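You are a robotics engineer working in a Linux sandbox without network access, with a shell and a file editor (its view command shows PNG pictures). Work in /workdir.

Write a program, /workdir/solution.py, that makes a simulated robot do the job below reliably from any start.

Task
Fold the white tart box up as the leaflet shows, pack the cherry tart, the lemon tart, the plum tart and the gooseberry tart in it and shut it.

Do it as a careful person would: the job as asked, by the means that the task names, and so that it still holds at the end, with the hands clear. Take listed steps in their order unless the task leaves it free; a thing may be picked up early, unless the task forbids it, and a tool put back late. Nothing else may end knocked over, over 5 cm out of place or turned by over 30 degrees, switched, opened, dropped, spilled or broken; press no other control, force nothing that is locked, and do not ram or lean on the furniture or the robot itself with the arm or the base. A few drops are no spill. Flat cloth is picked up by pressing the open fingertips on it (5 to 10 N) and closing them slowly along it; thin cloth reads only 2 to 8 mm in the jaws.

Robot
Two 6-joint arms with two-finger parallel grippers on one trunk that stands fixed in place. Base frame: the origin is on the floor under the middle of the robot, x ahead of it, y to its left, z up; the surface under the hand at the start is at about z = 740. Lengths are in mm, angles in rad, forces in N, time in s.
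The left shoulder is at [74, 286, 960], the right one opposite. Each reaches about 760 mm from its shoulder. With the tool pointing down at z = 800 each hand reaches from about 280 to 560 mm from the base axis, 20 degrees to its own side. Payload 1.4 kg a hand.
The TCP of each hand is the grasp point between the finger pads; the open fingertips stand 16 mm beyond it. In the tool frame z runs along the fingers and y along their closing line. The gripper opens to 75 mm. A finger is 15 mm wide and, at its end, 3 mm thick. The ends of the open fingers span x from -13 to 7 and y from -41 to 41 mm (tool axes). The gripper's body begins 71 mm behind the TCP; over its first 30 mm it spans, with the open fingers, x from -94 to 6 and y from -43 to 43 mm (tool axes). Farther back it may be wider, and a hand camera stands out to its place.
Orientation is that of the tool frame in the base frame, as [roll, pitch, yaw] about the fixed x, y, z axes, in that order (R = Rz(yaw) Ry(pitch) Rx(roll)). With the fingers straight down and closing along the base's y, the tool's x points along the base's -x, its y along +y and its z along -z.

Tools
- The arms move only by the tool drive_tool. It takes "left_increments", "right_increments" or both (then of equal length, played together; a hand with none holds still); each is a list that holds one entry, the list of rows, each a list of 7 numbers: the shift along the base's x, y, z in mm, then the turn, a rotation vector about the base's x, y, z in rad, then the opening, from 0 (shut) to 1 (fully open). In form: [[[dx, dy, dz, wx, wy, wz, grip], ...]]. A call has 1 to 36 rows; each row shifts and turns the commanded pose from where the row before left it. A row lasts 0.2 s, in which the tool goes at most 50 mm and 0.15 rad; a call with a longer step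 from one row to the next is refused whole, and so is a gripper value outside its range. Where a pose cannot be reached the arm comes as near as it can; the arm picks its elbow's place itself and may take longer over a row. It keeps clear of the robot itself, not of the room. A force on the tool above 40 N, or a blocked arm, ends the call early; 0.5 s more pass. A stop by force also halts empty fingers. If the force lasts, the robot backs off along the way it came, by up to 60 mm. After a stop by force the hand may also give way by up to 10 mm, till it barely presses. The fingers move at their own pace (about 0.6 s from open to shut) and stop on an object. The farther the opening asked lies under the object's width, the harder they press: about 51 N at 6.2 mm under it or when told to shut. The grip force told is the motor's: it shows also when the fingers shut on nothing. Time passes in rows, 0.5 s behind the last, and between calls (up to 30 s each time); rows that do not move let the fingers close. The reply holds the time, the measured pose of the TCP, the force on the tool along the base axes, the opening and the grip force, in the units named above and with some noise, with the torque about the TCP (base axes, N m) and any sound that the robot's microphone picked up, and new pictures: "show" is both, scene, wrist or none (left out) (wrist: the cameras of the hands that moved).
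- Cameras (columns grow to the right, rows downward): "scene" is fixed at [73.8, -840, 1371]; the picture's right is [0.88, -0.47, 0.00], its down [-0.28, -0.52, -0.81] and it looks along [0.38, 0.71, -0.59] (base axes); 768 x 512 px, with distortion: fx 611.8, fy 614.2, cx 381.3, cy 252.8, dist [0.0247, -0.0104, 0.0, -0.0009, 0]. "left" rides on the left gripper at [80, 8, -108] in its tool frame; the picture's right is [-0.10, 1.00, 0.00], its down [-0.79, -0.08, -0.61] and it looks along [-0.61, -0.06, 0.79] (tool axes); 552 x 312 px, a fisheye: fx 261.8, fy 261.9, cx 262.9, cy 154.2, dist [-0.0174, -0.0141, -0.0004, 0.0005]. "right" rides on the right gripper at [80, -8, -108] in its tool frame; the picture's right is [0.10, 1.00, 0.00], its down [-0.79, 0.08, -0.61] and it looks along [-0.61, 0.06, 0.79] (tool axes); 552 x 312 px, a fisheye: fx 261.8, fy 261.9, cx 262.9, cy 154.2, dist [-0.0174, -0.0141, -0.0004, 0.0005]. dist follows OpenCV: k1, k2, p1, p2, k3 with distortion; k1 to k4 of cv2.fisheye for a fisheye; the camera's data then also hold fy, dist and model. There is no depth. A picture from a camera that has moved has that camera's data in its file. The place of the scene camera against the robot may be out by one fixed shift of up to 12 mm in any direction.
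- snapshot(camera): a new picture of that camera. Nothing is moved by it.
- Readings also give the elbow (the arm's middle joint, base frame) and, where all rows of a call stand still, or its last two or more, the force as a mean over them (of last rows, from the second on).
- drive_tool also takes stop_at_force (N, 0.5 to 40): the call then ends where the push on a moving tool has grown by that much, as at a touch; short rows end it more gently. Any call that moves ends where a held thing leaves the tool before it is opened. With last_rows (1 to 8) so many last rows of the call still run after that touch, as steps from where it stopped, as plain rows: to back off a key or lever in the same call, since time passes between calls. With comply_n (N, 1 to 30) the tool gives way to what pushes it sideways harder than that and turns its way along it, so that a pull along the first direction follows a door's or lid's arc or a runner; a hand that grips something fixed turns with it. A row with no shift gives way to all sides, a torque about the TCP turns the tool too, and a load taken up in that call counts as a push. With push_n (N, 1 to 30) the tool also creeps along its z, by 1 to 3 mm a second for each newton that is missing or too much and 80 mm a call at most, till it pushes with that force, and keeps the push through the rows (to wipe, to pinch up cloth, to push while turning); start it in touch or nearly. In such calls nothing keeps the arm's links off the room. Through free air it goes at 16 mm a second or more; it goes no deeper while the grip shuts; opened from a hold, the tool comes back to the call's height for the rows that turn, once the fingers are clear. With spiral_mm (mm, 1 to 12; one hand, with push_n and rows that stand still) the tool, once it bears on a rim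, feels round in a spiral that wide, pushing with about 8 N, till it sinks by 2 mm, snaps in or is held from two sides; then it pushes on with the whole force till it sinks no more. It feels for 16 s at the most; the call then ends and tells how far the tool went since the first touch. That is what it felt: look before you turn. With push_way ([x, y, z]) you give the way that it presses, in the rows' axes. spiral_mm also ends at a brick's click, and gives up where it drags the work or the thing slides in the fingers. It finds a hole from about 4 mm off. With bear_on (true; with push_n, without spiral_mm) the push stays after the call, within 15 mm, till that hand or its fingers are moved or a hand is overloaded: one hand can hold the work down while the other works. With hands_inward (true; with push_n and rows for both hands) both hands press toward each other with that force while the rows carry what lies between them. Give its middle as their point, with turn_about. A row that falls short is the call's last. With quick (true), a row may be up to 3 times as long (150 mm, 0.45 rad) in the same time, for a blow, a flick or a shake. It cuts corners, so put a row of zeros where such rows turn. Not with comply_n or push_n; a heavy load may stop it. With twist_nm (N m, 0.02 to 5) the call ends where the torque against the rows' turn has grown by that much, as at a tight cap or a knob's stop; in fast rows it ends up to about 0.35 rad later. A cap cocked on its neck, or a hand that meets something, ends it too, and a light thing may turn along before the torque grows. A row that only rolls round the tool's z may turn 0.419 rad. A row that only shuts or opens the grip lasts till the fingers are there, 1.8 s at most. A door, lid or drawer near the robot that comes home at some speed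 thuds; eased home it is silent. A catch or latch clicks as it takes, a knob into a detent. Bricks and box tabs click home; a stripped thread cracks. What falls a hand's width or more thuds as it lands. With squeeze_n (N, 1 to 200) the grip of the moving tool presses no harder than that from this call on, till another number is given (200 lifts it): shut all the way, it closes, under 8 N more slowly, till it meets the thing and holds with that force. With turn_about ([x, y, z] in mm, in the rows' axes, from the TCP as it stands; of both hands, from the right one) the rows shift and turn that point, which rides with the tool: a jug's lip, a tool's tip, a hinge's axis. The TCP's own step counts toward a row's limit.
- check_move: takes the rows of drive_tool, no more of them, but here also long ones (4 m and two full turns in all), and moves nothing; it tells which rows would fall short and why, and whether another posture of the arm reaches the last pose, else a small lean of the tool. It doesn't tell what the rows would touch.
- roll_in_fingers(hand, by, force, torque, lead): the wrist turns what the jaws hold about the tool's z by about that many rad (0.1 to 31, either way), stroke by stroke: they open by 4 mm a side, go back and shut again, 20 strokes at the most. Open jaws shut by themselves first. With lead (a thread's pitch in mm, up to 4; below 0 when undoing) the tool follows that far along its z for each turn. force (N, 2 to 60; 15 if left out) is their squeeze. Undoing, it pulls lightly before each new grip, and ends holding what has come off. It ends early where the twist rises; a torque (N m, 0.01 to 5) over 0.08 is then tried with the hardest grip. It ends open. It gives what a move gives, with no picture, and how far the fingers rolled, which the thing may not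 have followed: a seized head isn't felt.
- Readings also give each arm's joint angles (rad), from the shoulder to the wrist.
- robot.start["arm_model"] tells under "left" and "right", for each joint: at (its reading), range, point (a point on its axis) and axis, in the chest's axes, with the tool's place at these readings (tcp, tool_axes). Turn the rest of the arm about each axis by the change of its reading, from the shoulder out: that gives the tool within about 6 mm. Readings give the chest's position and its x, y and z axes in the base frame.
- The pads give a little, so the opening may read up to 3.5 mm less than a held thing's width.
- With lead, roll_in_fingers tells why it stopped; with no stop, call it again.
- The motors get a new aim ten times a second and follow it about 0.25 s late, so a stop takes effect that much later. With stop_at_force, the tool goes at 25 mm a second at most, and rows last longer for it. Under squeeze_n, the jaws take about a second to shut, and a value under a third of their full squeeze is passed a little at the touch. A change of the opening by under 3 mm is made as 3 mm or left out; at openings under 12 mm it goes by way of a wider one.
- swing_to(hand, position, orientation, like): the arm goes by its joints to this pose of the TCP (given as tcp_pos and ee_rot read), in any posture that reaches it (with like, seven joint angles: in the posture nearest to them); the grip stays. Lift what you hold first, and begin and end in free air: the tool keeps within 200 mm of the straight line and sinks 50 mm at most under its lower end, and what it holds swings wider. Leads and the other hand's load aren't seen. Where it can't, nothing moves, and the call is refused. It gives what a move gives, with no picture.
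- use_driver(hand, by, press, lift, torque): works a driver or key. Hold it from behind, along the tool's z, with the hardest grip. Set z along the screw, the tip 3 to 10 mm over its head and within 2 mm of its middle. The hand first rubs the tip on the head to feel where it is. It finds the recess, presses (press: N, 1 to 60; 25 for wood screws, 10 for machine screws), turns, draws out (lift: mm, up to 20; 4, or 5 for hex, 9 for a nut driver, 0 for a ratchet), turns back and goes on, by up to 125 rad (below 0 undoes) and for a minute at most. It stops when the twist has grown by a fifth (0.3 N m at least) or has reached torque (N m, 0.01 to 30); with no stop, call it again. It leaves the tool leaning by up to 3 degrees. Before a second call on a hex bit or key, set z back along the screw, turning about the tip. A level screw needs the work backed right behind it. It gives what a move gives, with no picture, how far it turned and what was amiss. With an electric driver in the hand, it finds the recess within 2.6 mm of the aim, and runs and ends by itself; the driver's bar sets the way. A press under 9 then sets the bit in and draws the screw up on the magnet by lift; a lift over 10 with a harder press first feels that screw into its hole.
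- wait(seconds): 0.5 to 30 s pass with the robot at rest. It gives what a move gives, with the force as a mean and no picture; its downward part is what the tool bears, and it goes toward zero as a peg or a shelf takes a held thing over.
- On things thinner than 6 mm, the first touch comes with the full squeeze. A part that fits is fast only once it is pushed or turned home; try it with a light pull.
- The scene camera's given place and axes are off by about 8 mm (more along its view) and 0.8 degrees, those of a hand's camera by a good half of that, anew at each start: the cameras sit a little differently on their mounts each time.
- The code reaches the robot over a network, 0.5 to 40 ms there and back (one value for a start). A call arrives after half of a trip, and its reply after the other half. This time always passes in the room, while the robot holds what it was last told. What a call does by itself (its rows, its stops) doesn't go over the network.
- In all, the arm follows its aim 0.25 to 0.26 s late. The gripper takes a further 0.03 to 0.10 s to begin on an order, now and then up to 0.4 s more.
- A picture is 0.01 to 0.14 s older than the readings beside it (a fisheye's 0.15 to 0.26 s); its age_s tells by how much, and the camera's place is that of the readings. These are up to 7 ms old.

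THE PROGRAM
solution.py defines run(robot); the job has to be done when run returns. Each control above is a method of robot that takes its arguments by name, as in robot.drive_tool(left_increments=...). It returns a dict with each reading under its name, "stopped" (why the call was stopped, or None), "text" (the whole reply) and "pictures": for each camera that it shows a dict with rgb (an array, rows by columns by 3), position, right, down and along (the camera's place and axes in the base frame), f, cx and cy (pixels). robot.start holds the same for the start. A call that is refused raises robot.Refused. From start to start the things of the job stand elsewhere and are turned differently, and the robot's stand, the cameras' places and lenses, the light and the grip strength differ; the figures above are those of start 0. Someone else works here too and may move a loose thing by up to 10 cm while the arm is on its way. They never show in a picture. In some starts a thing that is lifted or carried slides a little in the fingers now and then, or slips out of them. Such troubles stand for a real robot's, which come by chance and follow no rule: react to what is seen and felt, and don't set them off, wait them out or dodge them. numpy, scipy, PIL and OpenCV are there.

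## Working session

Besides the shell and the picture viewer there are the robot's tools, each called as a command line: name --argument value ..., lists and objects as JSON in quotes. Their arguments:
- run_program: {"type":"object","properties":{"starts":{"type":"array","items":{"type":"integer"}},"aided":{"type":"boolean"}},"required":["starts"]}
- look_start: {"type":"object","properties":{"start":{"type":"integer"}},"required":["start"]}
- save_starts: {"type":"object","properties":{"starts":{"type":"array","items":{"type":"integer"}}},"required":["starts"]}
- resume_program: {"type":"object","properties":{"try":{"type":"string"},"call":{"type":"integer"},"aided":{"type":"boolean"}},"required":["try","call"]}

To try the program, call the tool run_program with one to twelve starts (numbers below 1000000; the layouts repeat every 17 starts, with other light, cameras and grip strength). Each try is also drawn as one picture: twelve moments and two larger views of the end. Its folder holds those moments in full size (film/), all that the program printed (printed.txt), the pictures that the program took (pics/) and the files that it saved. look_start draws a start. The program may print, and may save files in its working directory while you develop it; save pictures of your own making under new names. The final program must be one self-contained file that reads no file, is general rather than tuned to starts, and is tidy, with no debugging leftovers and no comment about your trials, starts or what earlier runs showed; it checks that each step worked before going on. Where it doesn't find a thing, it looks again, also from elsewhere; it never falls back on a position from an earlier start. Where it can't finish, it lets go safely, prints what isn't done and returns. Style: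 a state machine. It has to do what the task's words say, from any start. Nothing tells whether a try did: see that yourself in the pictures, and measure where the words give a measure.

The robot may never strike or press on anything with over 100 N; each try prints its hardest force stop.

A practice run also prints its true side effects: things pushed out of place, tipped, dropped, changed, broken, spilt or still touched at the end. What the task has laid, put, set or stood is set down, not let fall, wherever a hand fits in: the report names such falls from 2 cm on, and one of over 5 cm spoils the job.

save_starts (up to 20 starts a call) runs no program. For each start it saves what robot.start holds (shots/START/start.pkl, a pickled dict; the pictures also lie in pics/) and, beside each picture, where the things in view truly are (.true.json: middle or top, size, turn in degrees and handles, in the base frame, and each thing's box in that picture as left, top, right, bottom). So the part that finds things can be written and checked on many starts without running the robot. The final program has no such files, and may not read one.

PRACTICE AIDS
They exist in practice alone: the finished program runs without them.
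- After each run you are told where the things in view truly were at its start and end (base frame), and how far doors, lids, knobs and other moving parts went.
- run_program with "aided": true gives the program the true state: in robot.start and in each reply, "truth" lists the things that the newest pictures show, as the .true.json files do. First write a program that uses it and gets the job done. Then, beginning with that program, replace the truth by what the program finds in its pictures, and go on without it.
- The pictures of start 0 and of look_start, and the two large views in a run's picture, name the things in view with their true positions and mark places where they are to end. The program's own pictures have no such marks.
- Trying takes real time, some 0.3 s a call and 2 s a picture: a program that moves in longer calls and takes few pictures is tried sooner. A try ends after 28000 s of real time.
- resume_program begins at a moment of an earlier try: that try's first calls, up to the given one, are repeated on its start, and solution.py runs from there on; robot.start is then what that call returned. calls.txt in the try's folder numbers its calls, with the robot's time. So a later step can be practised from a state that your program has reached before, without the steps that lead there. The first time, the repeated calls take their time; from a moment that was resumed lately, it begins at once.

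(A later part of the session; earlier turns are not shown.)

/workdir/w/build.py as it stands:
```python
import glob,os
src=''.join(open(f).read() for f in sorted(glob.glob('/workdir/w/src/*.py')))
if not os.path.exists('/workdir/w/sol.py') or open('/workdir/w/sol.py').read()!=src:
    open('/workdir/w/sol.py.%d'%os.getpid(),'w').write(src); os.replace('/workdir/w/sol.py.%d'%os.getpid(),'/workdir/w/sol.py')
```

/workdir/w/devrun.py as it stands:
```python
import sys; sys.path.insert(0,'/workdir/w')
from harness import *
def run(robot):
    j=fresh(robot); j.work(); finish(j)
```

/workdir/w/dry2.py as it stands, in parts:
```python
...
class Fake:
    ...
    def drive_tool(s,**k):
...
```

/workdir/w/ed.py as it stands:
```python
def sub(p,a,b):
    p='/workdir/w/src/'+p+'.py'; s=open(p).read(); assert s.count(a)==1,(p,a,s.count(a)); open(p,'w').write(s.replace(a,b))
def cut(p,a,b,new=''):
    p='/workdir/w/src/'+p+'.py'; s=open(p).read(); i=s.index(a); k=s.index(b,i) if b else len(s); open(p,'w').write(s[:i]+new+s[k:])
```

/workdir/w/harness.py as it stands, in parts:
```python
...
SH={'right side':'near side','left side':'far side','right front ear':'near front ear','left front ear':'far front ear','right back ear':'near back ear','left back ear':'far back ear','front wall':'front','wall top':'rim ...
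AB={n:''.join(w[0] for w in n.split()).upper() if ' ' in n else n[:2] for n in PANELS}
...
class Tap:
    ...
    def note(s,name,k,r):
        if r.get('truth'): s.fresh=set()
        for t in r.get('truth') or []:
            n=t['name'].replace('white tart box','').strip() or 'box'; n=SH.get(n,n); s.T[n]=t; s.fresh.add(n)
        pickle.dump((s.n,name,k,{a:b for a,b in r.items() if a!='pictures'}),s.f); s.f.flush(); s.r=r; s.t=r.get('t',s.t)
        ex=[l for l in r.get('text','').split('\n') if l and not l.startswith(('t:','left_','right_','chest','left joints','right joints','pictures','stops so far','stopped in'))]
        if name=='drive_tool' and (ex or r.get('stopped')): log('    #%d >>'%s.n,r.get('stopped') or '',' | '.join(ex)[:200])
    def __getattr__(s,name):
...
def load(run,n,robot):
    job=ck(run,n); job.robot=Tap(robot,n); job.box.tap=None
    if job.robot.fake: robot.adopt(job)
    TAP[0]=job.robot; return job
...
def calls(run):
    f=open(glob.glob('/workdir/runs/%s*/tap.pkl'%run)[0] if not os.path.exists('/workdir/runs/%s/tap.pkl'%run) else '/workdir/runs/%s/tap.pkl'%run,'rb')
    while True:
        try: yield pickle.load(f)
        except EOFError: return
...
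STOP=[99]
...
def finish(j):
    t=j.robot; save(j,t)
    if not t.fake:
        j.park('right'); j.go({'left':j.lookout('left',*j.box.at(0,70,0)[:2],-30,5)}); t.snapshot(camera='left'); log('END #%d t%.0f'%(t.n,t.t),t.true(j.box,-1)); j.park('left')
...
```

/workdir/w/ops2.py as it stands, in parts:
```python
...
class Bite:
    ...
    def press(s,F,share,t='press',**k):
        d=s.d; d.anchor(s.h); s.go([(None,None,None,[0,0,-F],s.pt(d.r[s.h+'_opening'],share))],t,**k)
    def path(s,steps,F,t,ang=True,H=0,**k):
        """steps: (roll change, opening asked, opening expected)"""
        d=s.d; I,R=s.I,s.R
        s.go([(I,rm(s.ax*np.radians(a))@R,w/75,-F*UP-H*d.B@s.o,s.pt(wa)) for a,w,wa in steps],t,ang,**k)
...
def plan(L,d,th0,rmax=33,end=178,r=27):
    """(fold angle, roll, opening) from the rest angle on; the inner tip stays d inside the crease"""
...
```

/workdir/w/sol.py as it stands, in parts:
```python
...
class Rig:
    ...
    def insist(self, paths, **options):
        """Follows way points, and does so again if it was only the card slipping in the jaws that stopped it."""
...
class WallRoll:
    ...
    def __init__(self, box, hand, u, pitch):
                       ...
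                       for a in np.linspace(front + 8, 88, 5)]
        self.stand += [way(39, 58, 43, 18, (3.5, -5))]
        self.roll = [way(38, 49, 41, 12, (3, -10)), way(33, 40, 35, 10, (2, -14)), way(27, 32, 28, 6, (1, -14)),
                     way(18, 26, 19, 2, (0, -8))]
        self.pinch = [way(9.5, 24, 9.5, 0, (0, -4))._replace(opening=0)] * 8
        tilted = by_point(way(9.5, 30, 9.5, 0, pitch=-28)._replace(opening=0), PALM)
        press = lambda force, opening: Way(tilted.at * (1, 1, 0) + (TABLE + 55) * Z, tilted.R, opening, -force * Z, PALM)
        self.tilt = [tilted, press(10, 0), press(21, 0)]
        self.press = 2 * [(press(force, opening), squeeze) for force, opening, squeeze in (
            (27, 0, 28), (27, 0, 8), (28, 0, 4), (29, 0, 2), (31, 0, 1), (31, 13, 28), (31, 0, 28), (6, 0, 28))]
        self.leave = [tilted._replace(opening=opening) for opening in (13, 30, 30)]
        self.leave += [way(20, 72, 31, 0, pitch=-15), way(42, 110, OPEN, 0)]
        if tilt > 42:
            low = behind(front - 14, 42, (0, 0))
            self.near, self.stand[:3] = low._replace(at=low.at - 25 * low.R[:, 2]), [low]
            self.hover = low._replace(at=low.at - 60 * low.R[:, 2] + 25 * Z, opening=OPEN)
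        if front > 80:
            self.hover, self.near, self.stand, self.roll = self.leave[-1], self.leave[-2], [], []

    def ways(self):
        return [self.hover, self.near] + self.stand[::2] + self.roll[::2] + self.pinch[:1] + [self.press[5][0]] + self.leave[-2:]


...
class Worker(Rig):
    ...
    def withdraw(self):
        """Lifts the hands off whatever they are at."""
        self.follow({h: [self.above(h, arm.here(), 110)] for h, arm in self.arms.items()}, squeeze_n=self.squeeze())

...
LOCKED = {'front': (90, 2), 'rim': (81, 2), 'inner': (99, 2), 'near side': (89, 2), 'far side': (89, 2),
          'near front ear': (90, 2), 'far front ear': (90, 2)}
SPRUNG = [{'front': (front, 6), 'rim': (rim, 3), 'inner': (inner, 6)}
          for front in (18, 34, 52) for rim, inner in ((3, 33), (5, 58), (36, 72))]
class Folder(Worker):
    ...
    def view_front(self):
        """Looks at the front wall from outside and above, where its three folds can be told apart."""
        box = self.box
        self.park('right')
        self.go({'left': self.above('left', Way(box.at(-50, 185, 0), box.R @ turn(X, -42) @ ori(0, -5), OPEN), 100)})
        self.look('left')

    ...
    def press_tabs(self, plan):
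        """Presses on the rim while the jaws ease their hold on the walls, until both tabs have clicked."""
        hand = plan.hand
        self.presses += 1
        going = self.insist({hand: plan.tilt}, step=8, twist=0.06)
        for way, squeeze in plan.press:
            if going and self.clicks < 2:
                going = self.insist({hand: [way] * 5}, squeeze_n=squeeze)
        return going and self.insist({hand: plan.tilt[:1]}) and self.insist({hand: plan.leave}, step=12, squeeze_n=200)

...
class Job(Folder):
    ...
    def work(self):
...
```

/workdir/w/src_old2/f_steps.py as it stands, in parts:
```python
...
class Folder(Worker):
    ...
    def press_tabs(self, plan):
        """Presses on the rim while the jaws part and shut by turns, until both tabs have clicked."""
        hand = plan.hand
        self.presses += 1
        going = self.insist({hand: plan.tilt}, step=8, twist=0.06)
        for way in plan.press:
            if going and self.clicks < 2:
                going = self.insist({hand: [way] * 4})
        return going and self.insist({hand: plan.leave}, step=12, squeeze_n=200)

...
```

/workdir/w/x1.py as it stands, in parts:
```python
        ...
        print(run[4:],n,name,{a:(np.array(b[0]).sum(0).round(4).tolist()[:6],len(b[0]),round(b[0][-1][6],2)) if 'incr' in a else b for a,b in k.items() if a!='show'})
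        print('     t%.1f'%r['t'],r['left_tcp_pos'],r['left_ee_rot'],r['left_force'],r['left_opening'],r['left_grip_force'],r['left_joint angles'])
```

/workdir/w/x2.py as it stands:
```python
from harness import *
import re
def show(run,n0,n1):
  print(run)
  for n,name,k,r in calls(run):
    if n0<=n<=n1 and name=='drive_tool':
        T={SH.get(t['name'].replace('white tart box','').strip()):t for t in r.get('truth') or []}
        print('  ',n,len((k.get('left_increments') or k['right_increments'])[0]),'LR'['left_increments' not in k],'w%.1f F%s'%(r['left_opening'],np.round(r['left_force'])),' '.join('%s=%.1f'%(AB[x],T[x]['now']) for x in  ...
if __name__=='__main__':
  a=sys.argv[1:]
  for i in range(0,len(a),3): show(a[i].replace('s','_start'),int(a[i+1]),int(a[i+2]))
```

```bash
cd /workdir/w; cat > ../solution.py <<'E'
import sys; sys.path.insert(0,'/workdir/w')
from harness import *
def run(robot):
    j=load('087_start29',498,robot); j.tries['lock the front wall']=1
    j.box.guesses=[LOCKED]+SPRUNG; j.view_front()
    STOP[0]=j.stage+1; j.work(); finish(j)
E
```

```text
(no output)
```

resume_program --try "087_start29" --call 498 --aided true

```text
start 29: the program ran to its end; ended at 1125 s after 74 calls; force stops 0; side effects: none; picture: runs/089_start29/film.png
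truly, at the start (base frame, mm): white tart box middle [521.0, 157.0, 741.0], turned -160.0 degrees; cherry tart middle [340.0, 308.0, 750.0], turned -178.0 degrees; white tart box inside top [521.0, 156.0, 743.0], turned -160.0 degrees; lemon tart middle [546.0, 456.0, 750.0], turned 28.0 degrees; plum tart middle [461.0, -209.0, 750.0], turned -110.0 degrees; gooseberry tart middle [603.0, -246.0, 750.0], turned -129.0 degrees; white tart box right back ear middle [459.0, 15.0, 741.0], turned to 0.0 degrees (shut 90.0, open 0.0); white tart box right lid wing middle [507.0, -85.0, 741.0], turned to 0.0 degrees (shut 90.0, open 0.0); white tart box right front ear middle [381.0, 225.0, 741.0], turned to -0.0 degrees (shut 90.0, open 0.0); white tart box right side middle [420.0, 120.0, 741.0], turned to -0.0 degrees (shut 90.0, open 0.0); white tart box inner wall middle [462.0, 316.0, 741.0], turned to -0.0 degrees (shut 90.0, open 0.0); white tart box wall top middle [472.0, 289.0, 741.0], turned to -0.0 degrees (shut 90.0, open 0.0); white tart box front wall middle [482.0, 262.0, 741.0], turned to -0.0 degrees (shut 90.0, open 0.0); white tart box back wall middle [560.0, 52.0, 741.0], turned to -0.0 degrees (shut 90.0, open 0.0); white tart box lid middle [597.0, -48.0, 741.0], turned to 0.0 degrees (shut 90.0, open 0.0); white tart box lid flap middle [633.0, -144.0, 741.0], turned to 0.0 degrees (shut 90.0, open 0.0)
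truly, at the end (base frame, mm): white tart box middle [393.0, 8.0, 742.0], turned 177.0 degrees; cherry tart middle [340.0, 308.0, 750.0], turned -178.0 degrees; white tart box inside top [393.0, 7.0, 743.0], turned 177.0 degrees; lemon tart middle [546.0, 456.0, 750.0], turned 28.0 degrees; plum tart middle [502.0, -399.0, 750.0], turned -136.0 degrees; gooseberry tart middle [398.0, -446.0, 750.0], turned -159.0 degrees; white tart box lid flap middle [379.0, -313.0, 742.0], turned to 0.0 degrees (shut 90.0, open 0.0); white tart box right lid wing middle [286.0, -210.0, 742.0], turned to 0.1 degrees (shut 90.0, open 0.0); white tart box lid middle [383.0, -211.0, 742.0], turned to -0.0 degrees (shut 90.0, open 0.0); white tart box left lid wing middle [480.0, -218.0, 742.0], turned to 0.1 degrees (shut 90.0, open 0.0); white tart box wall top middle [397.0, 92.0, 793.0], turned to 87.7 degrees (shut 90.0, open 0.0); white tart box front wall middle [397.0, 95.0, 767.0], turned to 89.4 degrees (shut 90.0, open 0.0); white tart box inner wall middle [397.0, 88.0, 768.0], turned to 91.4 degrees (shut 90.0, open 0.0); white tart box back wall middle [388.0, -104.0, 742.0], turned to 0.0 degrees (shut 90.0, open 0.0); white tart box right back ear middle [336.0, -72.0, 767.0], turned to 89.8 degrees (shut 90.0, open 0.0); white tart box left back ear middle [443.0, -77.0, 767.0], turned to 90.2 degrees (shut 90.0, open 0.0)
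truly, parts that move: white tart box right back ear turns from 90 (shut) to 0 (open) degrees: 0 at the start, 0 to 89.8 on the way, 89.8 at the end; white tart box right lid wing turns from 90 (shut) to 0 (open) degrees: 0 at the start, 0 to 0.1 on the way, 0.1 at the end; white tart box right front ear turns from 90 (shut) to 0 (open) degrees: -0 at the start, -0 to 90.6 on the way, 89.6 at the end; white tart box right side turns from 90 (shut) to 0 (open) degrees: -0 at the start, -0 to 91.5 on the way, 89.1 at the end; white tart box inner wall turns from 90 (shut) to 0 (open) degrees: -0 at the start, -0 to 121 on the way, 91.4 at the end; white tart box wall top turns from 90 (shut) to 0 (open) degrees: -0 at the start, -0 to 89.3 on the way, 87.7 at the end; white tart box front wall turns from 90 (shut) to 0 (open) degrees: -0 at the start, -0 to 90.5 on the way, 89.4 at the end; white tart box back wall turns from 90 (shut) to 0 (open) degrees: -0 at the start, -0 to 0.4 on the way, 0 at the end
Stopped: dev stop. Not done: fold the far wing, fold the near wing, fold the flap, crease the back wall, raise the lid, pack the tarts, shut the lid, press the lid home.
```

```bash
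cd /workdir/w; cp devrun.py ../solution.py; cut -c1-200 ../runs/089*/log.txt; python x2.py 089s29 510 560
```

```text
    #505 l q0.51/0.37/0.27/0.60/0.54/0.52/0.60/0.52/0.53/0.68 (397 8 y-2) d(-12 +0 +0.1) fr=52/51 ri=39/37 in=73/77 NS=81/76 NFE=90/88 NBE=90/91 FS=82/82 FFE=?/89 FBE=90/90
#505 t1022 lock the front wall
    room 16 (near side,right,-30,42) (left,-50,-5)
    #512 r q0.66 (397 8 y-2) d(-11 +1 +0.2)
    #522 l q0.76 (393 8 y-2) d(-7 +1 +0.1) NS=91/91 FFE=86/89
    #554 >>  heard: click, click
    #558 l q0.78 (393 6 y-3) d(-8 +1 +0.5) fr=89/89 ri=88/81 in=91/99! FS=89/89 FFE=90/90
END #569 t1118 (393 6 y-3) d(-8 +1 +0.5) fr=89/89 ri=88/81 in=91/99! NS=89/90 NFE=90/90 NBE=90/90 NW=?/3 FS=89/89 FFE=90/90 FBE=90/89
089_start29
   510 27 R w75.0 F[ 0.  1. -0.] fr=52.2 ri=39.3 in=72.8 NS=80.8 FS=82.1 NFE=89.5 
   511 2 R w75.0 F[ 1. -0.  0.] fr=52.2 ri=39.3 in=72.8 NS=80.8 FS=82.1 NFE=89.5 
   513 3 R w75.0 F[-0. -1.  1.] fr=52.2 ri=39.3 in=72.8 NS=80.8 FS=82.1 NFE=89.5 
   514 2 R w75.0 F[ 1. -1.  1.] fr=52.2 ri=39.3 in=72.8 NS=80.8 FS=82.1 NFE=89.5 
   515 1 R w75.0 F[0. 1. 1.] fr=52.2 ri=39.3 in=72.8 NS=80.8 FS=82.1 NFE=89.5 FFE=85.6 
   516 1 R w75.0 F[1. 0. 1.] fr=52.2 ri=39.3 in=72.8 NS=80.8 FS=82.1 NFE=89.5 FFE=85.6 
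   517 1 R w75.0 F[-0.  0.  0.] fr=52.2 ri=39.3 in=72.8 NS=80.8 FS=82.1 NFE=89.5 FFE=85.6 
   518 16 R w75.0 F[1. 1. 0.] fr=51.5 ri=37.8 in=70.9 NS=91.2 FS=81.5 NFE=89.5 FFE=85.6 
   519 1 L w75.0 F[1. 0. 1.] fr=51.5 ri=37.8 in=70.9 NS=91.2 FS=81.5 NFE=89.5 FFE=85.6 
   520 15 L w75.0 F[-1.  0.  1.] fr=51.5 ri=37.8 in=70.9 NS=91.2 FS=81.5 NFE=89.5 FFE=85.6 
   521 2 L w75.0 F[-0. -1.  1.] fr=51.5 ri=37.8 in=70.9 NS=91.2 FS=81.5 NFE=89.5 FFE=85.6 
   523 2 L w45.0 F[-1.  0. -0.] fr=51.5 ri=37.8 in=70.9 NS=91.3 FS=81.5 NFE=89.5 FFE=85.6 
   524 2 L w45.0 F[-1.  0.  1.] fr=51.5 ri=37.8 in=70.9 NS=91.3 FS=81.5 NFE=89.5 FFE=85.6 
   525 1 L w45.0 F[ 0. -0.  0.] fr=51.5 ri=37.8 in=70.9 NS=91.3 FS=81.5 NFE=89.5 FFE=85.6 
   526 1 L w45.0 F[ 1. -0.  1.] fr=51.5 ri=37.8 in=70.9 NS=91.3 FS=81.5 NFE=89.5 FFE=85.6 
   527 4 L w45.0 F[-0.  0.  0.] fr=51.5 ri=37.8 in=70.9 NS=91.3 FS=81.5 NFE=89.5 FFE=85.6 
   528 3 L w45.0 F[-0.  0. -2.] fr=63.3 ri=37.5 in=70.0 NS=91.3 FS=81.5 NFE=89.5 FFE=87.8 
   529 1 L w45.0 F[ 0.  0. -1.] fr=63.4 ri=37.5 in=69.9 NS=91.3 FS=81.5 NFE=89.5 FFE=88.0 
   530 1 L w45.0 F[ 0.  0. -1.] fr=63.1 ri=37.5 in=69.9 NS=91.4 FS=81.5 NFE=89.5 FFE=87.9 
   531 1 L w45.1 F[ 1.  2. -1.] fr=68.6 ri=37.0 in=69.1 NS=91.4 FS=81.5 NFE=89.5 FFE=91.0 
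   532 1 L w45.1 F[-0.  1. -0.] fr=70.6 ri=36.8 in=68.8 NS=91.4 FS=81.5 NFE=89.5 FFE=92.9 
   533 1 L w45.0 F[0. 2. 1.] fr=74.4 ri=36.3 in=68.1 NS=91.4 FS=81.5 NFE=89.5 FFE=95.2 
   534 1 L w45.1 F[ 0.  1. -0.] fr=81.5 ri=35.1 in=66.4 NS=91.4 FS=81.5 NFE=89.5 FFE=98.7 
   535 3 L w42.2 F[0. 1. 5.] fr=83.2 ri=36.3 in=69.2 NS=91.4 FS=84.0 NFE=89.5 FFE=100.8 
   536 2 L w42.1 F[-1.  1.  1.] fr=82.3 ri=45.0 in=87.2 NS=91.4 FS=90.0 NFE=89.6 FFE=89.2 
   537 2 L w42.1 F[-1.  1. -0.] fr=81.9 ri=45.0 in=86.2 NS=91.4 FS=89.9 NFE=89.6 FFE=89.1 
   538 2 L w42.1 F[ 0. -0. -0.] fr=81.3 ri=45.0 in=84.8 NS=91.4 FS=89.7 NFE=89.6 FFE=89.1 
   539 2 L w36.0 F[-0. -1.  3.] fr=84.4 ri=44.7 in=92.8 NS=91.5 FS=89.1 NFE=89.6 FFE=89.2 
   540 1 L w36.0 F[-1. -1.  0.] fr=84.4 ri=44.7 in=92.6 NS=91.5 FS=89.2 NFE=89.6 FFE=89.2 
   541 1 L w35.9 F[-1.  0.  1.] fr=84.1 ri=44.7 in=91.5 NS=91.5 FS=89.2 NFE=89.6 FFE=89.2 
   542 1 L w26.6 F[-1. -2.  1.] fr=86.0 ri=44.0 in=99.9 NS=91.5 FS=89.2 NFE=89.6 FFE=89.3 
   543 3 L w17.3 F[ 0. -2.  0.] fr=88.6 ri=48.8 in=110.2 NS=91.5 FS=88.8 NFE=89.6 FFE=89.5 
   544 2 L w17.3 F[-1. -1.  1.] fr=88.6 ri=48.8 in=109.9 NS=91.5 FS=88.8 NFE=89.6 FFE=89.5 
   545 2 L w17.2 F[-0. -1.  2.] fr=88.8 ri=51.5 in=109.9 NS=91.5 FS=88.8 NFE=89.6 FFE=89.5 
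   546 9 L w8.2 F[-0. -1.  6.] fr=90.5 ri=58.3 in=121.0 NS=91.5 FS=88.7 NFE=90.0 FFE=90.0 
   547 1 R w8.4 F[-2.  1.  8.] fr=90.5 ri=58.7 in=120.7 NS=91.4 FS=88.7 NFE=90.0 FFE=90.0 
   548 16 L w8.2 F[ 2. -1. 22.] fr=90.5 ri=59.2 in=120.2 NS=90.7 FS=88.7 NFE=90.0 FFE=90.0 
   549 7 L w8.2 F[-4.  1. 27.] fr=90.5 ri=59.5 in=119.9 NS=90.4 FS=88.7 NFE=90.0 FFE=90.0 
   550 5 L w8.2 F[-3. -0. 28.] fr=90.5 ri=59.7 in=119.8 NS=90.2 FS=88.7 NFE=90.0 FFE=90.0 
   551 5 L w8.4 F[-1. -0. 28.] fr=90.5 ri=59.8 in=119.7 NS=90.0 FS=88.7 NFE=90.0 FFE=90.0 
   552 5 L w8.4 F[-1. -2. 28.] fr=90.5 ri=59.9 in=119.6 NS=89.8 FS=88.7 NFE=90.0 FFE=90.0 
   553 5 L w8.4 F[ 1. -1. 30.] fr=90.5 ri=59.9 in=119.5 NS=89.6 FS=88.7 NFE=90.0 FFE=90.0 
   554 5 L w13.4 F[-1.  0. 29.] fr=90.5 ri=88.4 in=91.4 NS=89.1 FS=89.2 NFE=90.6 FFE=90.1 click, click
   555 13 L w9.0 F[-3.  0. -4.] fr=89.5 ri=89.3 in=91.2 NS=89.1 FS=89.2 NFE=89.6 FFE=89.6 
   556 11 L w74.6 F[ 1.  0. -0.] fr=89.4 ri=87.7 in=91.4 NS=89.1 FS=89.2 NFE=89.6 FFE=89.6 
   557 14 R w74.6 F[ 2. -0.  0.] fr=89.4 ri=87.7 in=91.4 NS=89.1 FS=89.2 NFE=89.6 FFE=89.6 
   559 1 L w74.6 F[ 0. -0.  0.] fr=89.4 ri=87.7 in=91.4 NS=89.1 FS=89.2 NFE=89.6 FFE=89.6 
   560 1 L w74.6 F[ 1.  1. -1.] fr=89.4 ri=87.7 in=91.4 NS=89.1 FS=89.2 NFE=89.6 FFE=89.6 
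```

```bash
cd /workdir/w; cat > x3.py <<'E'
from harness import *
a=sys.argv[1:]
for n,name,k,r in calls(a[0].replace('s','_start')):
    if int(a[1])<=n<=int(a[2]) and name=='drive_tool':
        T={SH.get(t['name'].replace('white tart box','').strip()):t for t in r.get('truth') or []}
        print(n,'t%.1f'%r['t'],k.get('squeeze_n'),'w%.1f g%.1f F%s'%(r['left_opening'],r['left_grip_force'],np.round(r['left_force'])),' '.join('%s=%.1f'%(AB[x],T[x]['now']) for x in ('front','rim','inner') if x in T),r.get('heard') or '')
E
python x3.py 089s29 545 556; python x3.py 088s29 490 496
```

```text
545 t1070.1 None w17.2 g0.8 F[-0. -1.  2.] fr=88.8 ri=51.5 in=109.9 
546 t1072.4 28 w8.2 g30.1 F[-0. -1.  6.] fr=90.5 ri=58.3 in=121.0 
547 t1073.1 None w8.4 g30.9 F[-2.  1.  8.] fr=90.5 ri=58.7 in=120.7 
548 t1077.4 None w8.2 g30.6 F[ 2. -1. 22.] fr=90.5 ri=59.2 in=120.2 
549 t1079.3 28 w8.2 g30.7 F[-4.  1. 27.] fr=90.5 ri=59.5 in=119.9 
550 t1080.8 8 w8.2 g31.4 F[-3. -0. 28.] fr=90.5 ri=59.7 in=119.8 
551 t1082.3 4 w8.4 g31.2 F[-1. -0. 28.] fr=90.5 ri=59.8 in=119.7 
552 t1083.9 2 w8.4 g31.0 F[-1. -2. 28.] fr=90.5 ri=59.9 in=119.6 
553 t1085.4 1 w8.4 g30.6 F[ 1. -1. 30.] fr=90.5 ri=59.9 in=119.5 
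554 t1086.9 28 w13.4 g0.5 F[-1.  0. 29.] fr=90.5 ri=88.4 in=91.4 click, click
555 t1090.0 None w9.0 g30.3 F[-3.  0. -4.] fr=89.5 ri=89.3 in=91.2 
556 t1093.0 200 w74.6 g0.0 F[ 1.  0. -0.] fr=89.4 ri=87.7 in=91.4 
491 t995.0 14 w8.9 g13.4 F[-4. -1. 27.] fr=90.3 ri=63.0 in=116.6 
492 t997.0 9 w9.0 g12.0 F[-4. -1. 28.] fr=90.3 ri=66.4 in=113.4 
493 t998.5 6 w9.3 g7.2 F[-0. -1. 27.] fr=90.0 ri=71.8 in=108.3 
494 t1000.0 4 w9.3 g8.2 F[ 0. -2. 26.] fr=89.9 ri=75.5 in=104.7 
495 t1001.6 2 w9.6 g5.7 F[-1. -2. 27.] fr=89.9 ri=80.0 in=100.4 click, click
```

```bash
cd /workdir/w; sed -n '546,552p' ../runs/089_start29/calls.txt | cut -c1-250; wc -l ../runs/089_start29/calls.txt; python - <<'E'
from harness import *
for n,name,k,r in calls('089_start29'):
    if n in (546,549,550): print(n,k.get('squeeze_n'),k['left_increments'][0][-2:],r['text'][-300:])
E
cat > ../solution.py <<'E'
import sys; sys.path.insert(0,'/workdir/w')
from harness import *
def say(t,tag):
    r=t.r; print(tag,'t%.1f w%.1f g%.1f F%s'%(r['t'],r['left_opening'],r['left_grip_force'],np.round(r['left_force'])),' '.join('%s=%.1f'%(AB[x],t.T[x]['now']) for x in ('front','rim','inner')),r.get('heard') or '',r.get('stopped') or '')
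def run(robot):
    t=Tap(robot,549); say(t,'start')
    for sq in (8,14,9,4,2):
        t.drive_tool(left_increments=[[[0]*7]*5],squeeze_n=sq,show='none'); say(t,'sq%d'%sq)
E
```

```text
546 1072.4 s drive_tool
547 1073.1 s drive_tool
548 1077.4 s drive_tool
549 1079.3 s drive_tool
550 1080.8 s drive_tool
551 1082.3 s drive_tool
552 1083.9 s drive_tool
572 ../runs/089_start29/calls.txt
546 28 [[0.0, 0.0, 0.0, 0.0, 0.0, 0.0, 0.0], [0.0, 0.0, 0.0, 0.0, 0.0, 0.0, 0.0]] ngles: [0.674, 0.487, 0.0, 2.297, -0.161, 1.007, -0.66]
right_elbow: [172.0, -210.8, 1193.0]
left joints allow a turn about the tool's z of: [2.618, -1.571]
chest position: [-0.2, -0.1, 959.8]
chest axes: [[1.0, 0.0, 0.0002], [0.0, 1.0, 0.0], [-0.0002, 0.0, 1.0]]
stops so far: 1, the hardest at 40 N
549 28 [[0.0, 0.0, 0.0, 0.0, 0.0, 0.0, 0.0], [0.0, 0.0, 0.0, 0.0, 0.0, 0.0, 0.0]]  angles: [0.7, 0.466, 0.0, 2.36, -0.258, 1.058, -0.634]
right_elbow: [166.0, -211.1, 1195.9]
left joints allow a turn about the tool's z of: [2.443, -1.571]
chest position: [-0.4, -0.1, 959.8]
chest axes: [[1.0, 0.0, 0.0005], [0.0, 1.0, 0.0], [-0.0005, 0.0, 1.0]]
stops so far: 1, the hardest at 40 N
550 8 [[0.0, 0.0, 0.0, 0.0, 0.0, 0.0, 0.0], [0.0, 0.0, 0.0, 0.0, 0.0, 0.0, 0.0]]  angles: [0.7, 0.466, 0.0, 2.36, -0.258, 1.058, -0.634]
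right_elbow: [166.0, -211.1, 1195.9]
left joints allow a turn about the tool's z of: [2.443, -1.571]
chest position: [-0.4, -0.1, 959.8]
chest axes: [[1.0, 0.0, 0.0005], [0.0, 1.0, 0.0], [-0.0005, 0.0, 1.0]]
stops so far: 1, the hardest at 40 N
```

resume_program --try "089_start29" --call 549 --aided true

```text
start 29: the program ran to its end; ended at 1087 s after 5 calls; force stops 0; side effects: gk carton front is still touched; gk carton inner is still touched; gk carton right side is still touched; gk carton roll is still touched; picture: runs/090_start29/film.png
truly, at the start (base frame, mm): white tart box middle [521.0, 157.0, 741.0], turned -160.0 degrees; cherry tart middle [340.0, 308.0, 750.0], turned -178.0 degrees; white tart box inside top [521.0, 156.0, 743.0], turned -160.0 degrees; lemon tart middle [546.0, 456.0, 750.0], turned 28.0 degrees; plum tart middle [461.0, -209.0, 750.0], turned -110.0 degrees; gooseberry tart middle [603.0, -246.0, 750.0], turned -129.0 degrees; white tart box right back ear middle [459.0, 15.0, 741.0], turned to 0.0 degrees (shut 90.0, open 0.0); white tart box right lid wing middle [507.0, -85.0, 741.0], turned to 0.0 degrees (shut 90.0, open 0.0); white tart box right front ear middle [381.0, 225.0, 741.0], turned to -0.0 degrees (shut 90.0, open 0.0); white tart box right side middle [420.0, 120.0, 741.0], turned to -0.0 degrees (shut 90.0, open 0.0); white tart box inner wall middle [462.0, 316.0, 741.0], turned to -0.0 degrees (shut 90.0, open 0.0); white tart box wall top middle [472.0, 289.0, 741.0], turned to -0.0 degrees (shut 90.0, open 0.0); white tart box front wall middle [482.0, 262.0, 741.0], turned to -0.0 degrees (shut 90.0, open 0.0); white tart box back wall middle [560.0, 52.0, 741.0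], turned to -0.0 degrees (shut 90.0, open 0.0); white tart box lid middle [597.0, -48.0, 741.0], turned to 0.0 degrees (shut 90.0, open 0.0); white tart box lid flap middle [633.0, -144.0, 741.0], turned to 0.0 degrees (shut 90.0, open 0.0)
truly, at the end (base frame, mm): white tart box middle [393.0, 9.0, 741.0], turned 177.0 degrees; cherry tart middle [340.0, 308.0, 750.0], turned -178.0 degrees; lemon tart middle [546.0, 456.0, 750.0], turned 28.0 degrees; plum tart middle [502.0, -399.0, 750.0], turned -136.0 degrees; gooseberry tart middle [398.0, -446.0, 750.0], turned -159.0 degrees; white tart box right front ear middle [345.0, 94.0, 767.0], turned to 90.0 degrees (shut 90.0, open 0.0); white tart box right side middle [312.0, 12.0, 767.0], turned to 89.5 degrees (shut 90.0, open 0.0); white tart box wall top middle [397.0, 92.0, 794.0], turned to 60.1 degrees (shut 90.0, open 0.0); white tart box right back ear middle [336.0, -72.0, 767.0], turned to 89.8 degrees (shut 90.0, open 0.0); white tart box inner wall middle [397.0, 89.0, 771.0], turned to 119.4 degrees (shut 90.0, open 0.0); white tart box front wall middle [397.0, 95.0, 767.0], turned to 90.5 degrees (shut 90.0, open 0.0); white tart box left front ear middle [450.0, 89.0, 768.0], turned to 90.0 degrees (shut 90.0, open 0.0); white tart box back wall middle [388.0, -104.0, 741.0], turned to 0.0 degrees (shut 90.0, open 0.0); white tart box left back ear middle [443.0, -77.0, 768.0], turned to 90.2 degrees (shut 90.0, open 0.0); white tart box left side middle [475.0, 5.0, 767.0], turned to 88.7 degrees (shut 90.0, open 0.0); white tart box right lid wing middle [287.0, -209.0, 742.0], turned to 0.0 degrees (shut 90.0, open 0.0)
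truly, parts that move: white tart box right back ear turns from 90 (shut) to 0 (open) degrees: 0 at the start, 0 to 89.8 on the way, 89.8 at the end; white tart box right lid wing turns from 90 (shut) to 0 (open) degrees: 0 at the start, 0 to 0 on the way, 0 at the end; white tart box right front ear turns from 90 (shut) to 0 (open) degrees: -0 at the start, -0 to 90 on the way, 90 at the end; white tart box right side turns from 90 (shut) to 0 (open) degrees: -0 at the start, -0 to 91.5 on the way, 89.5 at the end; white tart box inner wall turns from 90 (shut) to 0 (open) degrees: -0 at the start, -0 to 121 on the way, 119.4 at the end; white tart box wall top turns from 90 (shut) to 0 (open) degrees: -0 at the start, -0 to 60.1 on the way, 60.1 at the end; white tart box front wall turns from 90 (shut) to 0 (open) degrees: -0 at the start, -0 to 90.5 on the way, 90.5 at the end; white tart box back wall turns from 90 (shut) to 0 (open) degrees: -0 at the start, -0 to 0.3 on the way, 0 at the end
start t1079.3 w8.2 g30.4 F[-3. -1. 28.] fr=90.5 ri=59.5 in=119.9  
sq8 t1080.8 w8.2 g31.1 F[-2.  0. 29.] fr=90.5 ri=59.7 in=119.8  
sq14 t1082.3 w8.4 g30.6 F[-3. -1. 27.] fr=90.5 ri=59.8 in=119.7  
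sq9 t1083.8 w8.4 g30.6 F[-3.  0. 28.] fr=90.5 ri=59.9 in=119.6  
sq4 t1085.4 w8.4 g31.2 F[-2.  1. 28.] fr=90.5 ri=60.0 in=119.5  
sq2 t1086.9 w8.4 g31.3 F[-4.  0. 27.] fr=90.5 ri=60.1 in=119.4
```

```bash
cd /workdir/w; cat > ../solution.py <<'E'
import sys; sys.path.insert(0,'/workdir/w')
from harness import *
def say(t,tag):
    r=t.r; print(tag,'t%.1f w%.1f g%.1f F%s'%(r['t'],r['left_opening'],r['left_grip_force'],np.round(r['left_force'])),' '.join('%s=%.1f'%(AB[x],t.T[x]['now']) for x in ('front','rim','inner')),r.get('heard') or '',r.get('stopped') or '')
def run(robot):
    t=Tap(robot,549); say(t,'start')
    for w in (5,6.5,7.5,8.3,9.0):
        t.drive_tool(left_increments=[[[0]*6+[w/75]]*5],show='none'); say(t,'w%.1f'%w)
E
```

```text
(no output)
```

resume_program --try "089_start29" --call 549 --aided true

```text
start 29: the program ran to its end; ended at 1087 s after 5 calls; force stops 0; side effects: gk carton front is still touched; gk carton inner is still touched; gk carton right side is still touched; gk carton roll is still touched; picture: runs/091_start29/film.png
truly, at the start (base frame, mm): white tart box middle [521.0, 157.0, 741.0], turned -160.0 degrees; cherry tart middle [340.0, 308.0, 750.0], turned -178.0 degrees; white tart box inside top [521.0, 156.0, 743.0], turned -160.0 degrees; lemon tart middle [546.0, 456.0, 750.0], turned 28.0 degrees; plum tart middle [461.0, -209.0, 750.0], turned -110.0 degrees; gooseberry tart middle [603.0, -246.0, 750.0], turned -129.0 degrees; white tart box right back ear middle [459.0, 15.0, 741.0], turned to 0.0 degrees (shut 90.0, open 0.0); white tart box right lid wing middle [507.0, -85.0, 741.0], turned to 0.0 degrees (shut 90.0, open 0.0); white tart box right front ear middle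 [381.0, 225.0, 741.0], turned to -0.0 degrees (shut 90.0, open 0.0); white tart box right side middle [420.0, 120.0, 741.0], turned to -0.0 degrees (shut 90.0, open 0.0); white tart box inner wall middle [462.0, 316.0, 741.0], turned to -0.0 degrees (shut 90.0, open 0.0); white tart box wall top middle [472.0, 289.0, 741.0], turned to -0.0 degrees (shut 90.0, open 0.0); white tart box front wall middle [482.0, 262.0, 741.0], turned to -0.0 degrees (shut 90.0, open 0.0); white tart box back wall middle [560.0, 52.0, 741.0], turned to -0.0 degrees (shut 90.0, open 0.0); white tart box lid middle [597.0, -48.0, 741.0], turned to 0.0 degrees (shut 90.0, open 0.0); white tart box lid flap middle [633.0, -144.0, 741.0], turned to 0.0 degrees (shut 90.0, open 0.0)
truly, at the end (base frame, mm): white tart box middle [393.0, 9.0, 741.0], turned 177.0 degrees; cherry tart middle [340.0, 308.0, 750.0], turned -178.0 degrees; white tart box inside top [393.0, 7.0, 743.0], turned 177.0 degrees; lemon tart middle [546.0, 456.0, 750.0], turned 28.0 degrees; plum tart middle [502.0, -399.0, 750.0], turned -136.0 degrees; gooseberry tart middle [398.0, -446.0, 750.0], turned -159.0 degrees; white tart box right side middle [311.0, 12.0, 767.0], turned to 89.0 degrees (shut 90.0, open 0.0); white tart box wall top middle [397.0, 92.0, 793.0], turned to 87.6 degrees (shut 90.0, open 0.0); white tart box right back ear middle [336.0, -72.0, 767.0], turned to 89.8 degrees (shut 90.0, open 0.0); white tart box inner wall middle [397.0, 89.0, 768.0], turned to 92.9 degrees (shut 90.0, open 0.0); white tart box front wall middle [397.0, 95.0, 767.0], turned to 89.5 degrees (shut 90.0, open 0.0); white tart box left front ear middle [449.0, 90.0, 767.0], turned to 89.6 degrees (shut 90.0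, open 0.0); white tart box back wall middle [388.0, -104.0, 741.0], turned to 0.0 degrees (shut 90.0, open 0.0); white tart box left back ear middle [443.0, -77.0, 767.0], turned to 90.2 degrees (shut 90.0, open 0.0); white tart box left side middle [475.0, 5.0, 767.0], turned to 89.1 degrees (shut 90.0, open 0.0); white tart box right lid wing middle [287.0, -210.0, 742.0], turned to 0.0 degrees (shut 90.0, open 0.0)
truly, parts that move: white tart box right back ear turns from 90 (shut) to 0 (open) degrees: 0 at the start, 0 to 89.8 on the way, 89.8 at the end; white tart box right lid wing turns from 90 (shut) to 0 (open) degrees: 0 at the start, 0 to 0 on the way, 0 at the end; white tart box right front ear turns from 90 (shut) to 0 (open) degrees: -0 at the start, -0 to -0 on the way, -0 at the end; white tart box right side turns from 90 (shut) to 0 (open) degrees: -0 at the start, -0 to 90.4 on the way, 89 at the end; white tart box inner wall turns from 90 (shut) to 0 (open) degrees: -0 at the start, -0 to 119.9 on the way, 92.9 at the end; white tart box wall top turns from 90 (shut) to 0 (open) degrees: -0 at the start, -0 to 87.6 on the way, 87.6 at the end; white tart box front wall turns from 90 (shut) to 0 (open) degrees: -0 at the start, -0 to 90.5 on the way, 89.5 at the end; white tart box back wall turns from 90 (shut) to 0 (open) degrees: -0 at the start, -0 to -0 on the way, 0 at the end
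start t1079.3 w8.2 g30.4 F[-3. -1. 28.] fr=90.5 ri=59.5 in=119.9  
w5.0 t1080.8 w8.2 g31.1 F[-2.  0. 29.] fr=90.5 ri=59.7 in=119.8  
w6.5 t1082.3 w8.4 g30.6 F[-3. -1. 27.] fr=90.5 ri=59.8 in=119.7  
w7.5 t1083.8 w8.4 g30.6 F[-3.  0. 28.] fr=90.5 ri=59.9 in=119.6  
w8.3 t1085.4 w9.1 g31.0 F[ 1. -2. 27.] fr=89.5 ri=85.3 in=95.2 click, click 
w9.0 t1086.9 w9.6 g7.5 F[-0. -1. 26.] fr=89.5 ri=87.6 in=92.9
```

```bash
cd /workdir/w; cp devrun.py ../solution.py; cat > e1.py <<'E'
from ed import *
cut('d_plan',"        self.press = 2 * [","        self.leave = [tilted._replace","""        self.press = 3 * [press(*step) for step in ((27, 0), (28, 9.6), (30, 13), (30, 0), (6, 0))]
""")
sub('d_plan',"[self.press[5][0]]","self.press[2:3]")
sub('f_steps',"""        for way, squeeze in plan.press:
            if going and self.clicks < 2:
                going = self.insist({hand: [way] * 5}, squeeze_n=squeeze)
""","""        for way in plan.press:
            if going and self.clicks < 2:
                going = self.insist({hand: [way] * 5})
""")
E
python e1.py; export OMP_NUM_THREADS=1 OPENBLAS_NUM_THREADS=1; python dry2.py 14 | grep -E '!call|NO PLAN|UPSET|Stopped|Error|dry done'; cp sol.py ../solution.py; python -m pyflakes sol.py 2>&1 | head
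```

```text
14 dry done 643 calls 4687 rows 9 s
python3.13: No module named pyflakes
```

```bash
cd /workdir/w; cp devrun.py ../solution.py; df -h /workdir | tail -1; du -sh ../runs
```

```text
/dev/vda        252G  6.5G   75G   8% /
5.0G	../runs
```

run_program --starts '[18,21,26,28,31,39,41,44,46,48,50,37]' --aided true

```text
start 18: the program ran to its end; ended at 1928 s after 957 calls; force stops 0; side effects: none; picture: runs/092_start18/film.png
truly, at the start (base frame, mm): white tart box middle [403.0, -16.0, 741.0], turned -144.0 degrees; cherry tart middle [388.0, 229.0, 750.0], turned 53.0 degrees; white tart box inside top [404.0, -17.0, 743.0], turned -144.0 degrees; lemon tart middle [663.0, 286.0, 750.0], turned -63.0 degrees; plum tart middle [396.0, -387.0, 750.0], turned 173.0 degrees; gooseberry tart middle [533.0, -503.0, 750.0], turned -99.0 degrees; white tart box wall top middle [320.0, 98.0, 741.0], turned to -0.0 degrees (shut 90.0, open 0.0); white tart box inner wall middle [303.0, 121.0, 741.0], turned to -0.0 degrees (shut 90.0, open 0.0); white tart box front wall middle [337.0, 75.0, 741.0], turned to -0.0 degrees (shut 90.0, open 0.0); white tart box left front ear middle [423.0, 138.0, 741.0], turned to -0.0 degrees (shut 90.0, open 0.0); white tart box right front ear middle [250.0, 12.0, 741.0], turned to -0.0 degrees (shut 90.0, open 0.0); white tart box left side middle [489.0, 47.0, 741.0], turned to -0.0 degrees (shut 90.0, open 0.0); white tart box right side middle [316.0, -79.0, 741.0], turned to -0.0 degrees (shut 90.0, open 0.0); white tart box right back ear middle [382.0, -169.0, 741.0], turned to 0.0 degrees (shut 90.0, open 0.0); white tart box right lid wing middle [456.0, -253.0, 741.0], turned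 to 0.0 degrees (shut 90.0, open 0.0); white tart box back wall middle [469.0, -107.0, 741.0], turned to -0.0 degrees (shut 90.0, open 0.0)
truly, at the end (base frame, mm): white tart box middle [366.0, 9.0, 741.0], turned -178.0 degrees; white tart box wall top middle [363.0, 93.0, 793.0], turned to 88.5 degrees (shut 90.0, open 0.0); white tart box front wall middle [363.0, 96.0, 767.0], turned to 89.4 degrees (shut 90.0, open 0.0); white tart box inner wall middle [363.0, 89.0, 768.0], turned to 90.7 degrees (shut 90.0, open 0.0); white tart box lid flap middle [363.0, 84.0, 772.0], turned to 87.2 degrees (shut 90.0, open 0.0); white tart box right back ear middle [315.0, -76.0, 767.0], turned to 89.4 degrees (shut 90.0, open 0.0); white tart box back wall middle [368.0, -79.0, 767.0], turned to 87.5 degrees (shut 90.0, open 0.0); white tart box lid middle [366.0, 2.0, 793.0], turned to 92.5 degrees (shut 90.0, open 0.0); white tart box right side middle [284.0, 7.0, 767.0], turned to 89.3 degrees (shut 90.0, open 0.0); white tart box right lid wing middle [288.0, 3.0, 773.0], turned to 87.8 degrees (shut 90.0, open 0.0)
truly, parts that move: white tart box wall top turns from 90 (shut) to 0 (open) degrees: -0 at the start, -0.1 to 90.5 on the way, 88.5 at the end; white tart box inner wall turns from 90 (shut) to 0 (open) degrees: -0 at the start, -0 to 135.8 on the way, 90.7 at the end; white tart box front wall turns from 90 (shut) to 0 (open) degrees: -0 at the start, -0.4 to 90.6 on the way, 89.4 at the end; white tart box left front ear turns from 90 (shut) to 0 (open) degrees: -0 at the start, -1.6 to 147.8 on the way, 89.6 at the end; white tart box right front ear turns from 90 (shut) to 0 (open) degrees: -0 at the start, -0 to 151.9 on the way, 89.6 at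 the end; white tart box left side turns from 90 (shut) to 0 (open) degrees: -0 at the start, -0 to 134.9 on the way, 89.3 at the end; white tart box right side turns from 90 (shut) to 0 (open) degrees: -0 at the start, -0 to 131.6 on the way, 89.3 at the end; white tart box right back ear turns from 90 (shut) to 0 (open) degrees: 0 at the start, 0 to 151.2 on the way, 89.4 at the end
The box is folded, packed and shut.

start 21: the program ran to its end; ended at 2160 s after 1228 calls; force stops 0; side effects: none; picture: runs/092_start21/film.png
truly, at the start (base frame, mm): white tart box middle [512.0, 156.0, 741.0], turned 170.0 degrees; cherry tart middle [384.0, 476.0, 750.0], turned -158.0 degrees; white tart box inside top [512.0, 154.0, 743.0], turned 170.0 degrees; lemon tart middle [701.0, 379.0, 750.0], turned 97.0 degrees; plum tart middle [406.0, -256.0, 750.0], turned 76.0 degrees; gooseberry tart middle [349.0, -337.0, 750.0], turned -92.0 degrees; white tart box right lid wing middle [378.0, -46.0, 741.0], turned to 0.0 degrees (shut 90.0, open 0.0); white tart box right side middle [407.0, 175.0, 741.0], turned to -0.0 degrees (shut 90.0, open 0.0); white tart box right front ear middle [427.0, 285.0, 741.0], turned to -0.0 degrees (shut 90.0, open 0.0); white tart box lid flap middle [456.0, -161.0, 741.0], turned to 0.0 degrees (shut 90.0, open 0.0); white tart box lid middle [474.0, -60.0, 741.0], turned to 0.0 degrees (shut 90.0, open 0.0); white tart box right back ear middle [388.0, 65.0, 741.0], turned to 0.0 degrees (shut 90.0, open 0.0); white tart box front wall middle [532.0, 266.0, 741.0], turned to -0.0 degrees (shut 90.0, open 0.0); white tart box back wall middle [493.0, 45.0, 741.0], turned to -0.0 degrees (shut 90.0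, open 0.0); white tart box wall top middle [537.0, 295.0, 741.0], turned to -0.0 degrees (shut 90.0, open 0.0); white tart box inner wall middle [542.0, 323.0, 741.0], turned to -0.0 degrees (shut 90.0, open 0.0)
truly, at the end (base frame, mm): white tart box middle [384.0, 22.0, 741.0], turned -174.0 degrees; cherry tart middle [384.0, 476.0, 750.0], turned -158.0 degrees; white tart box inside top [384.0, 20.0, 743.0], turned -174.0 degrees; lemon tart middle [416.0, 49.0, 753.0], turned 126.0 degrees; plum tart middle [566.0, -464.0, 750.0], turned -58.0 degrees; gooseberry tart middle [381.0, -429.0, 750.0], turned -106.0 degrees; white tart box lid flap middle [407.0, -191.0, 931.0], turned to 42.8 degrees (shut 90.0, open 0.0); white tart box right lid wing middle [324.0, -142.0, 857.0], turned to 87.8 degrees (shut 90.0, open 0.0); white tart box lid middle [403.0, -148.0, 843.0], turned to 12.0 degrees (shut 90.0, open 0.0); white tart box left lid wing middle [478.0, -125.0, 857.0], turned to 89.6 degrees (shut 90.0, open 0.0); white tart box wall top middle [375.0, 105.0, 793.0], turned to 88.6 degrees (shut 90.0, open 0.0); white tart box front wall middle [375.0, 108.0, 767.0], turned to 89.4 degrees (shut 90.0, open 0.0); white tart box inner wall middle [376.0, 101.0, 768.0], turned to 90.6 degrees (shut 90.0, open 0.0); white tart box right back ear middle [340.0, -66.0, 767.0], turned to 90.4 degrees (shut 90.0, open 0.0); white tart box back wall middle [396.0, -83.0, 759.0], turned to 43.0 degrees (shut 90.0, open 0.0); white tart box left back ear middle [446.0, -55.0, 767.0], turned to 90.0 degrees (shut 90.0, open 0.0)
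truly, parts that move: white tart box right lid wing turns from 90 (shut) to 0 (open) degrees: 0 at the start, 0 to 151.3 on the way, 87.8 at the end; white tart box right side turns from 90 (shut) to 0 (open) degrees: -0 at the start, -0 to 131.1 on the way, 89.1 at the end; white tart box right front ear turns from 90 (shut) to 0 (open) degrees: -0 at the start, -0 to 151.4 on the way, 89.6 at the end; white tart box lid flap turns from 90 (shut) to 0 (open) degrees: 0 at the start, 0 to 112.4 on the way, 42.8 at the end; white tart box lid turns from 90 (shut) to 0 (open) degrees: 0 at the start, -7.7 to 27.6 on the way, 12 at the end; white tart box right back ear turns from 90 (shut) to 0 (open) degrees: 0 at the start, 0 to 151.9 on the way, 90.4 at the end; white tart box front wall turns from 90 (shut) to 0 (open) degrees: -0 at the start, -0.2 to 90.6 on the way, 89.4 at the end; white tart box back wall turns from 90 (shut) to 0 (open) degrees: -0 at the start, -0.2 to 43.1 on the way, 43 at the end
Stopped: could not find the tarts. Not done: pack the tarts, shut the lid, press the lid home.

start 26: the program ran to its end; ended at 1975 s after 952 calls; force stops 0; side effects: none; picture: runs/092_start26/film.png
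truly, at the start (base frame, mm): white tart box middle [417.0, 9.0, 741.0], turned -163.0 degrees; cherry tart middle [307.0, 273.0, 750.0], turned 173.0 degrees; white tart box inside top [418.0, 8.0, 743.0], turned -163.0 degrees; lemon tart middle [459.0, 341.0, 750.0], turned -108.0 degrees; plum tart middle [340.0, -315.0, 750.0], turned 61.0 degrees; gooseberry tart middle [498.0, -465.0, 750.0], turned 66.0 degrees; white tart box right front ear middle [282.0, 85.0, 741.0], turned to -0.0 degrees (shut 90.0, open 0.0); white tart box wall top middle [375.0, 144.0, 741.0], turned to -0.0 degrees (shut 90.0, open 0.0); white tart box right lid wing middle [391.0, -232.0, 741.0], turned to 0.0 degrees (shut 90.0, open 0.0); white tart box right back ear middle [349.0, -129.0, 741.0], turned to 0.0 degrees (shut 90.0, open 0.0); white tart box inner wall middle [367.0, 171.0, 741.0], turned to -0.0 degrees (shut 90.0, open 0.0); white tart box front wall middle [384.0, 116.0, 741.0], turned to -0.0 degrees (shut 90.0, open 0.0); white tart box right side middle [315.0, -23.0, 741.0], turned to -0.0 degrees (shut 90.0, open 0.0); white tart box lid middle [483.0, -200.0, 741.0], turned to 0.0 degrees (shut 90.0, open 0.0); white tart box back wall middle [451.0, -98.0, 741.0], turned to -0.0 degrees (shut 90.0, open 0.0); white tart box left front ear middle [486.0, 148.0, 741.0], turned to -0.0 degrees (shut 90.0, open 0.0)
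truly, at the end (base frame, mm): white tart box wall top middle [350.0, 72.0, 793.0], turned to 88.9 degrees (shut 90.0, open 0.0); white tart box right back ear middle [316.0, -99.0, 767.0], turned to 89.5 degrees (shut 90.0, open 0.0); white tart box front wall middle [350.0, 76.0, 767.0], turned to 89.4 degrees (shut 90.0, open 0.0); white tart box inner wall middle [351.0, 69.0, 767.0], turned to 90.3 degrees (shut 90.0, open 0.0); white tart box lid flap middle [351.0, 64.0, 771.0], turned to 87.1 degrees (shut 90.0, open 0.0); white tart box back wall middle [369.0, -98.0, 767.0], turned to 87.5 degrees (shut 90.0, open 0.0); white tart box right lid wing middle [283.0, -23.0, 772.0], turned to 87.9 degrees (shut 90.0, open 0.0); white tart box right side middle [278.0, -20.0, 767.0], turned to 89.3 degrees (shut 90.0, open 0.0); white tart box lid middle [360.0, -18.0, 792.0], turned to 92.6 degrees (shut 90.0, open 0.0)
truly, parts that move: white tart box right front ear turns from 90 (shut) to 0 (open) degrees: -0 at the start, -0 to 151.6 on the way, 89.6 at the end; white tart box wall top turns from 90 (shut) to 0 (open) degrees: -0 at the start, -0.1 to 91 on the way, 88.9 at the end; white tart box right lid wing turns from 90 (shut) to 0 (open) degrees: 0 at the start, 0 to 140 on the way, 87.9 at the end; white tart box right back ear turns from 90 (shut) to 0 (open) degrees: 0 at the start, 0 to 151.5 on the way, 89.5 at the end; white tart box inner wall turns from 90 (shut) to 0 (open) degrees: -0 at the start, -0 to 126.9 on the way, 90.3 at the end; white tart box front wall turns from 90 (shut) to 0 (open) degrees: -0 at the start, -1.5 to 90.6 on the way, 89.4 at the end; white tart box right side turns from 90 (shut) to 0 (open) degrees: -0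 at the start, -0 to 127.3 on the way, 89.3 at the end; white tart box lid turns from 90 (shut) to 0 (open) degrees: 0 at the start, -5.4 to 92.6 on the way, 92.6 at the end
The box is folded, packed and shut.

start 28: the program ran to its end; ended at 1169 s after 519 calls; force stops 0; side effects: gk carton on the floor; picture: runs/092_start28/film.png
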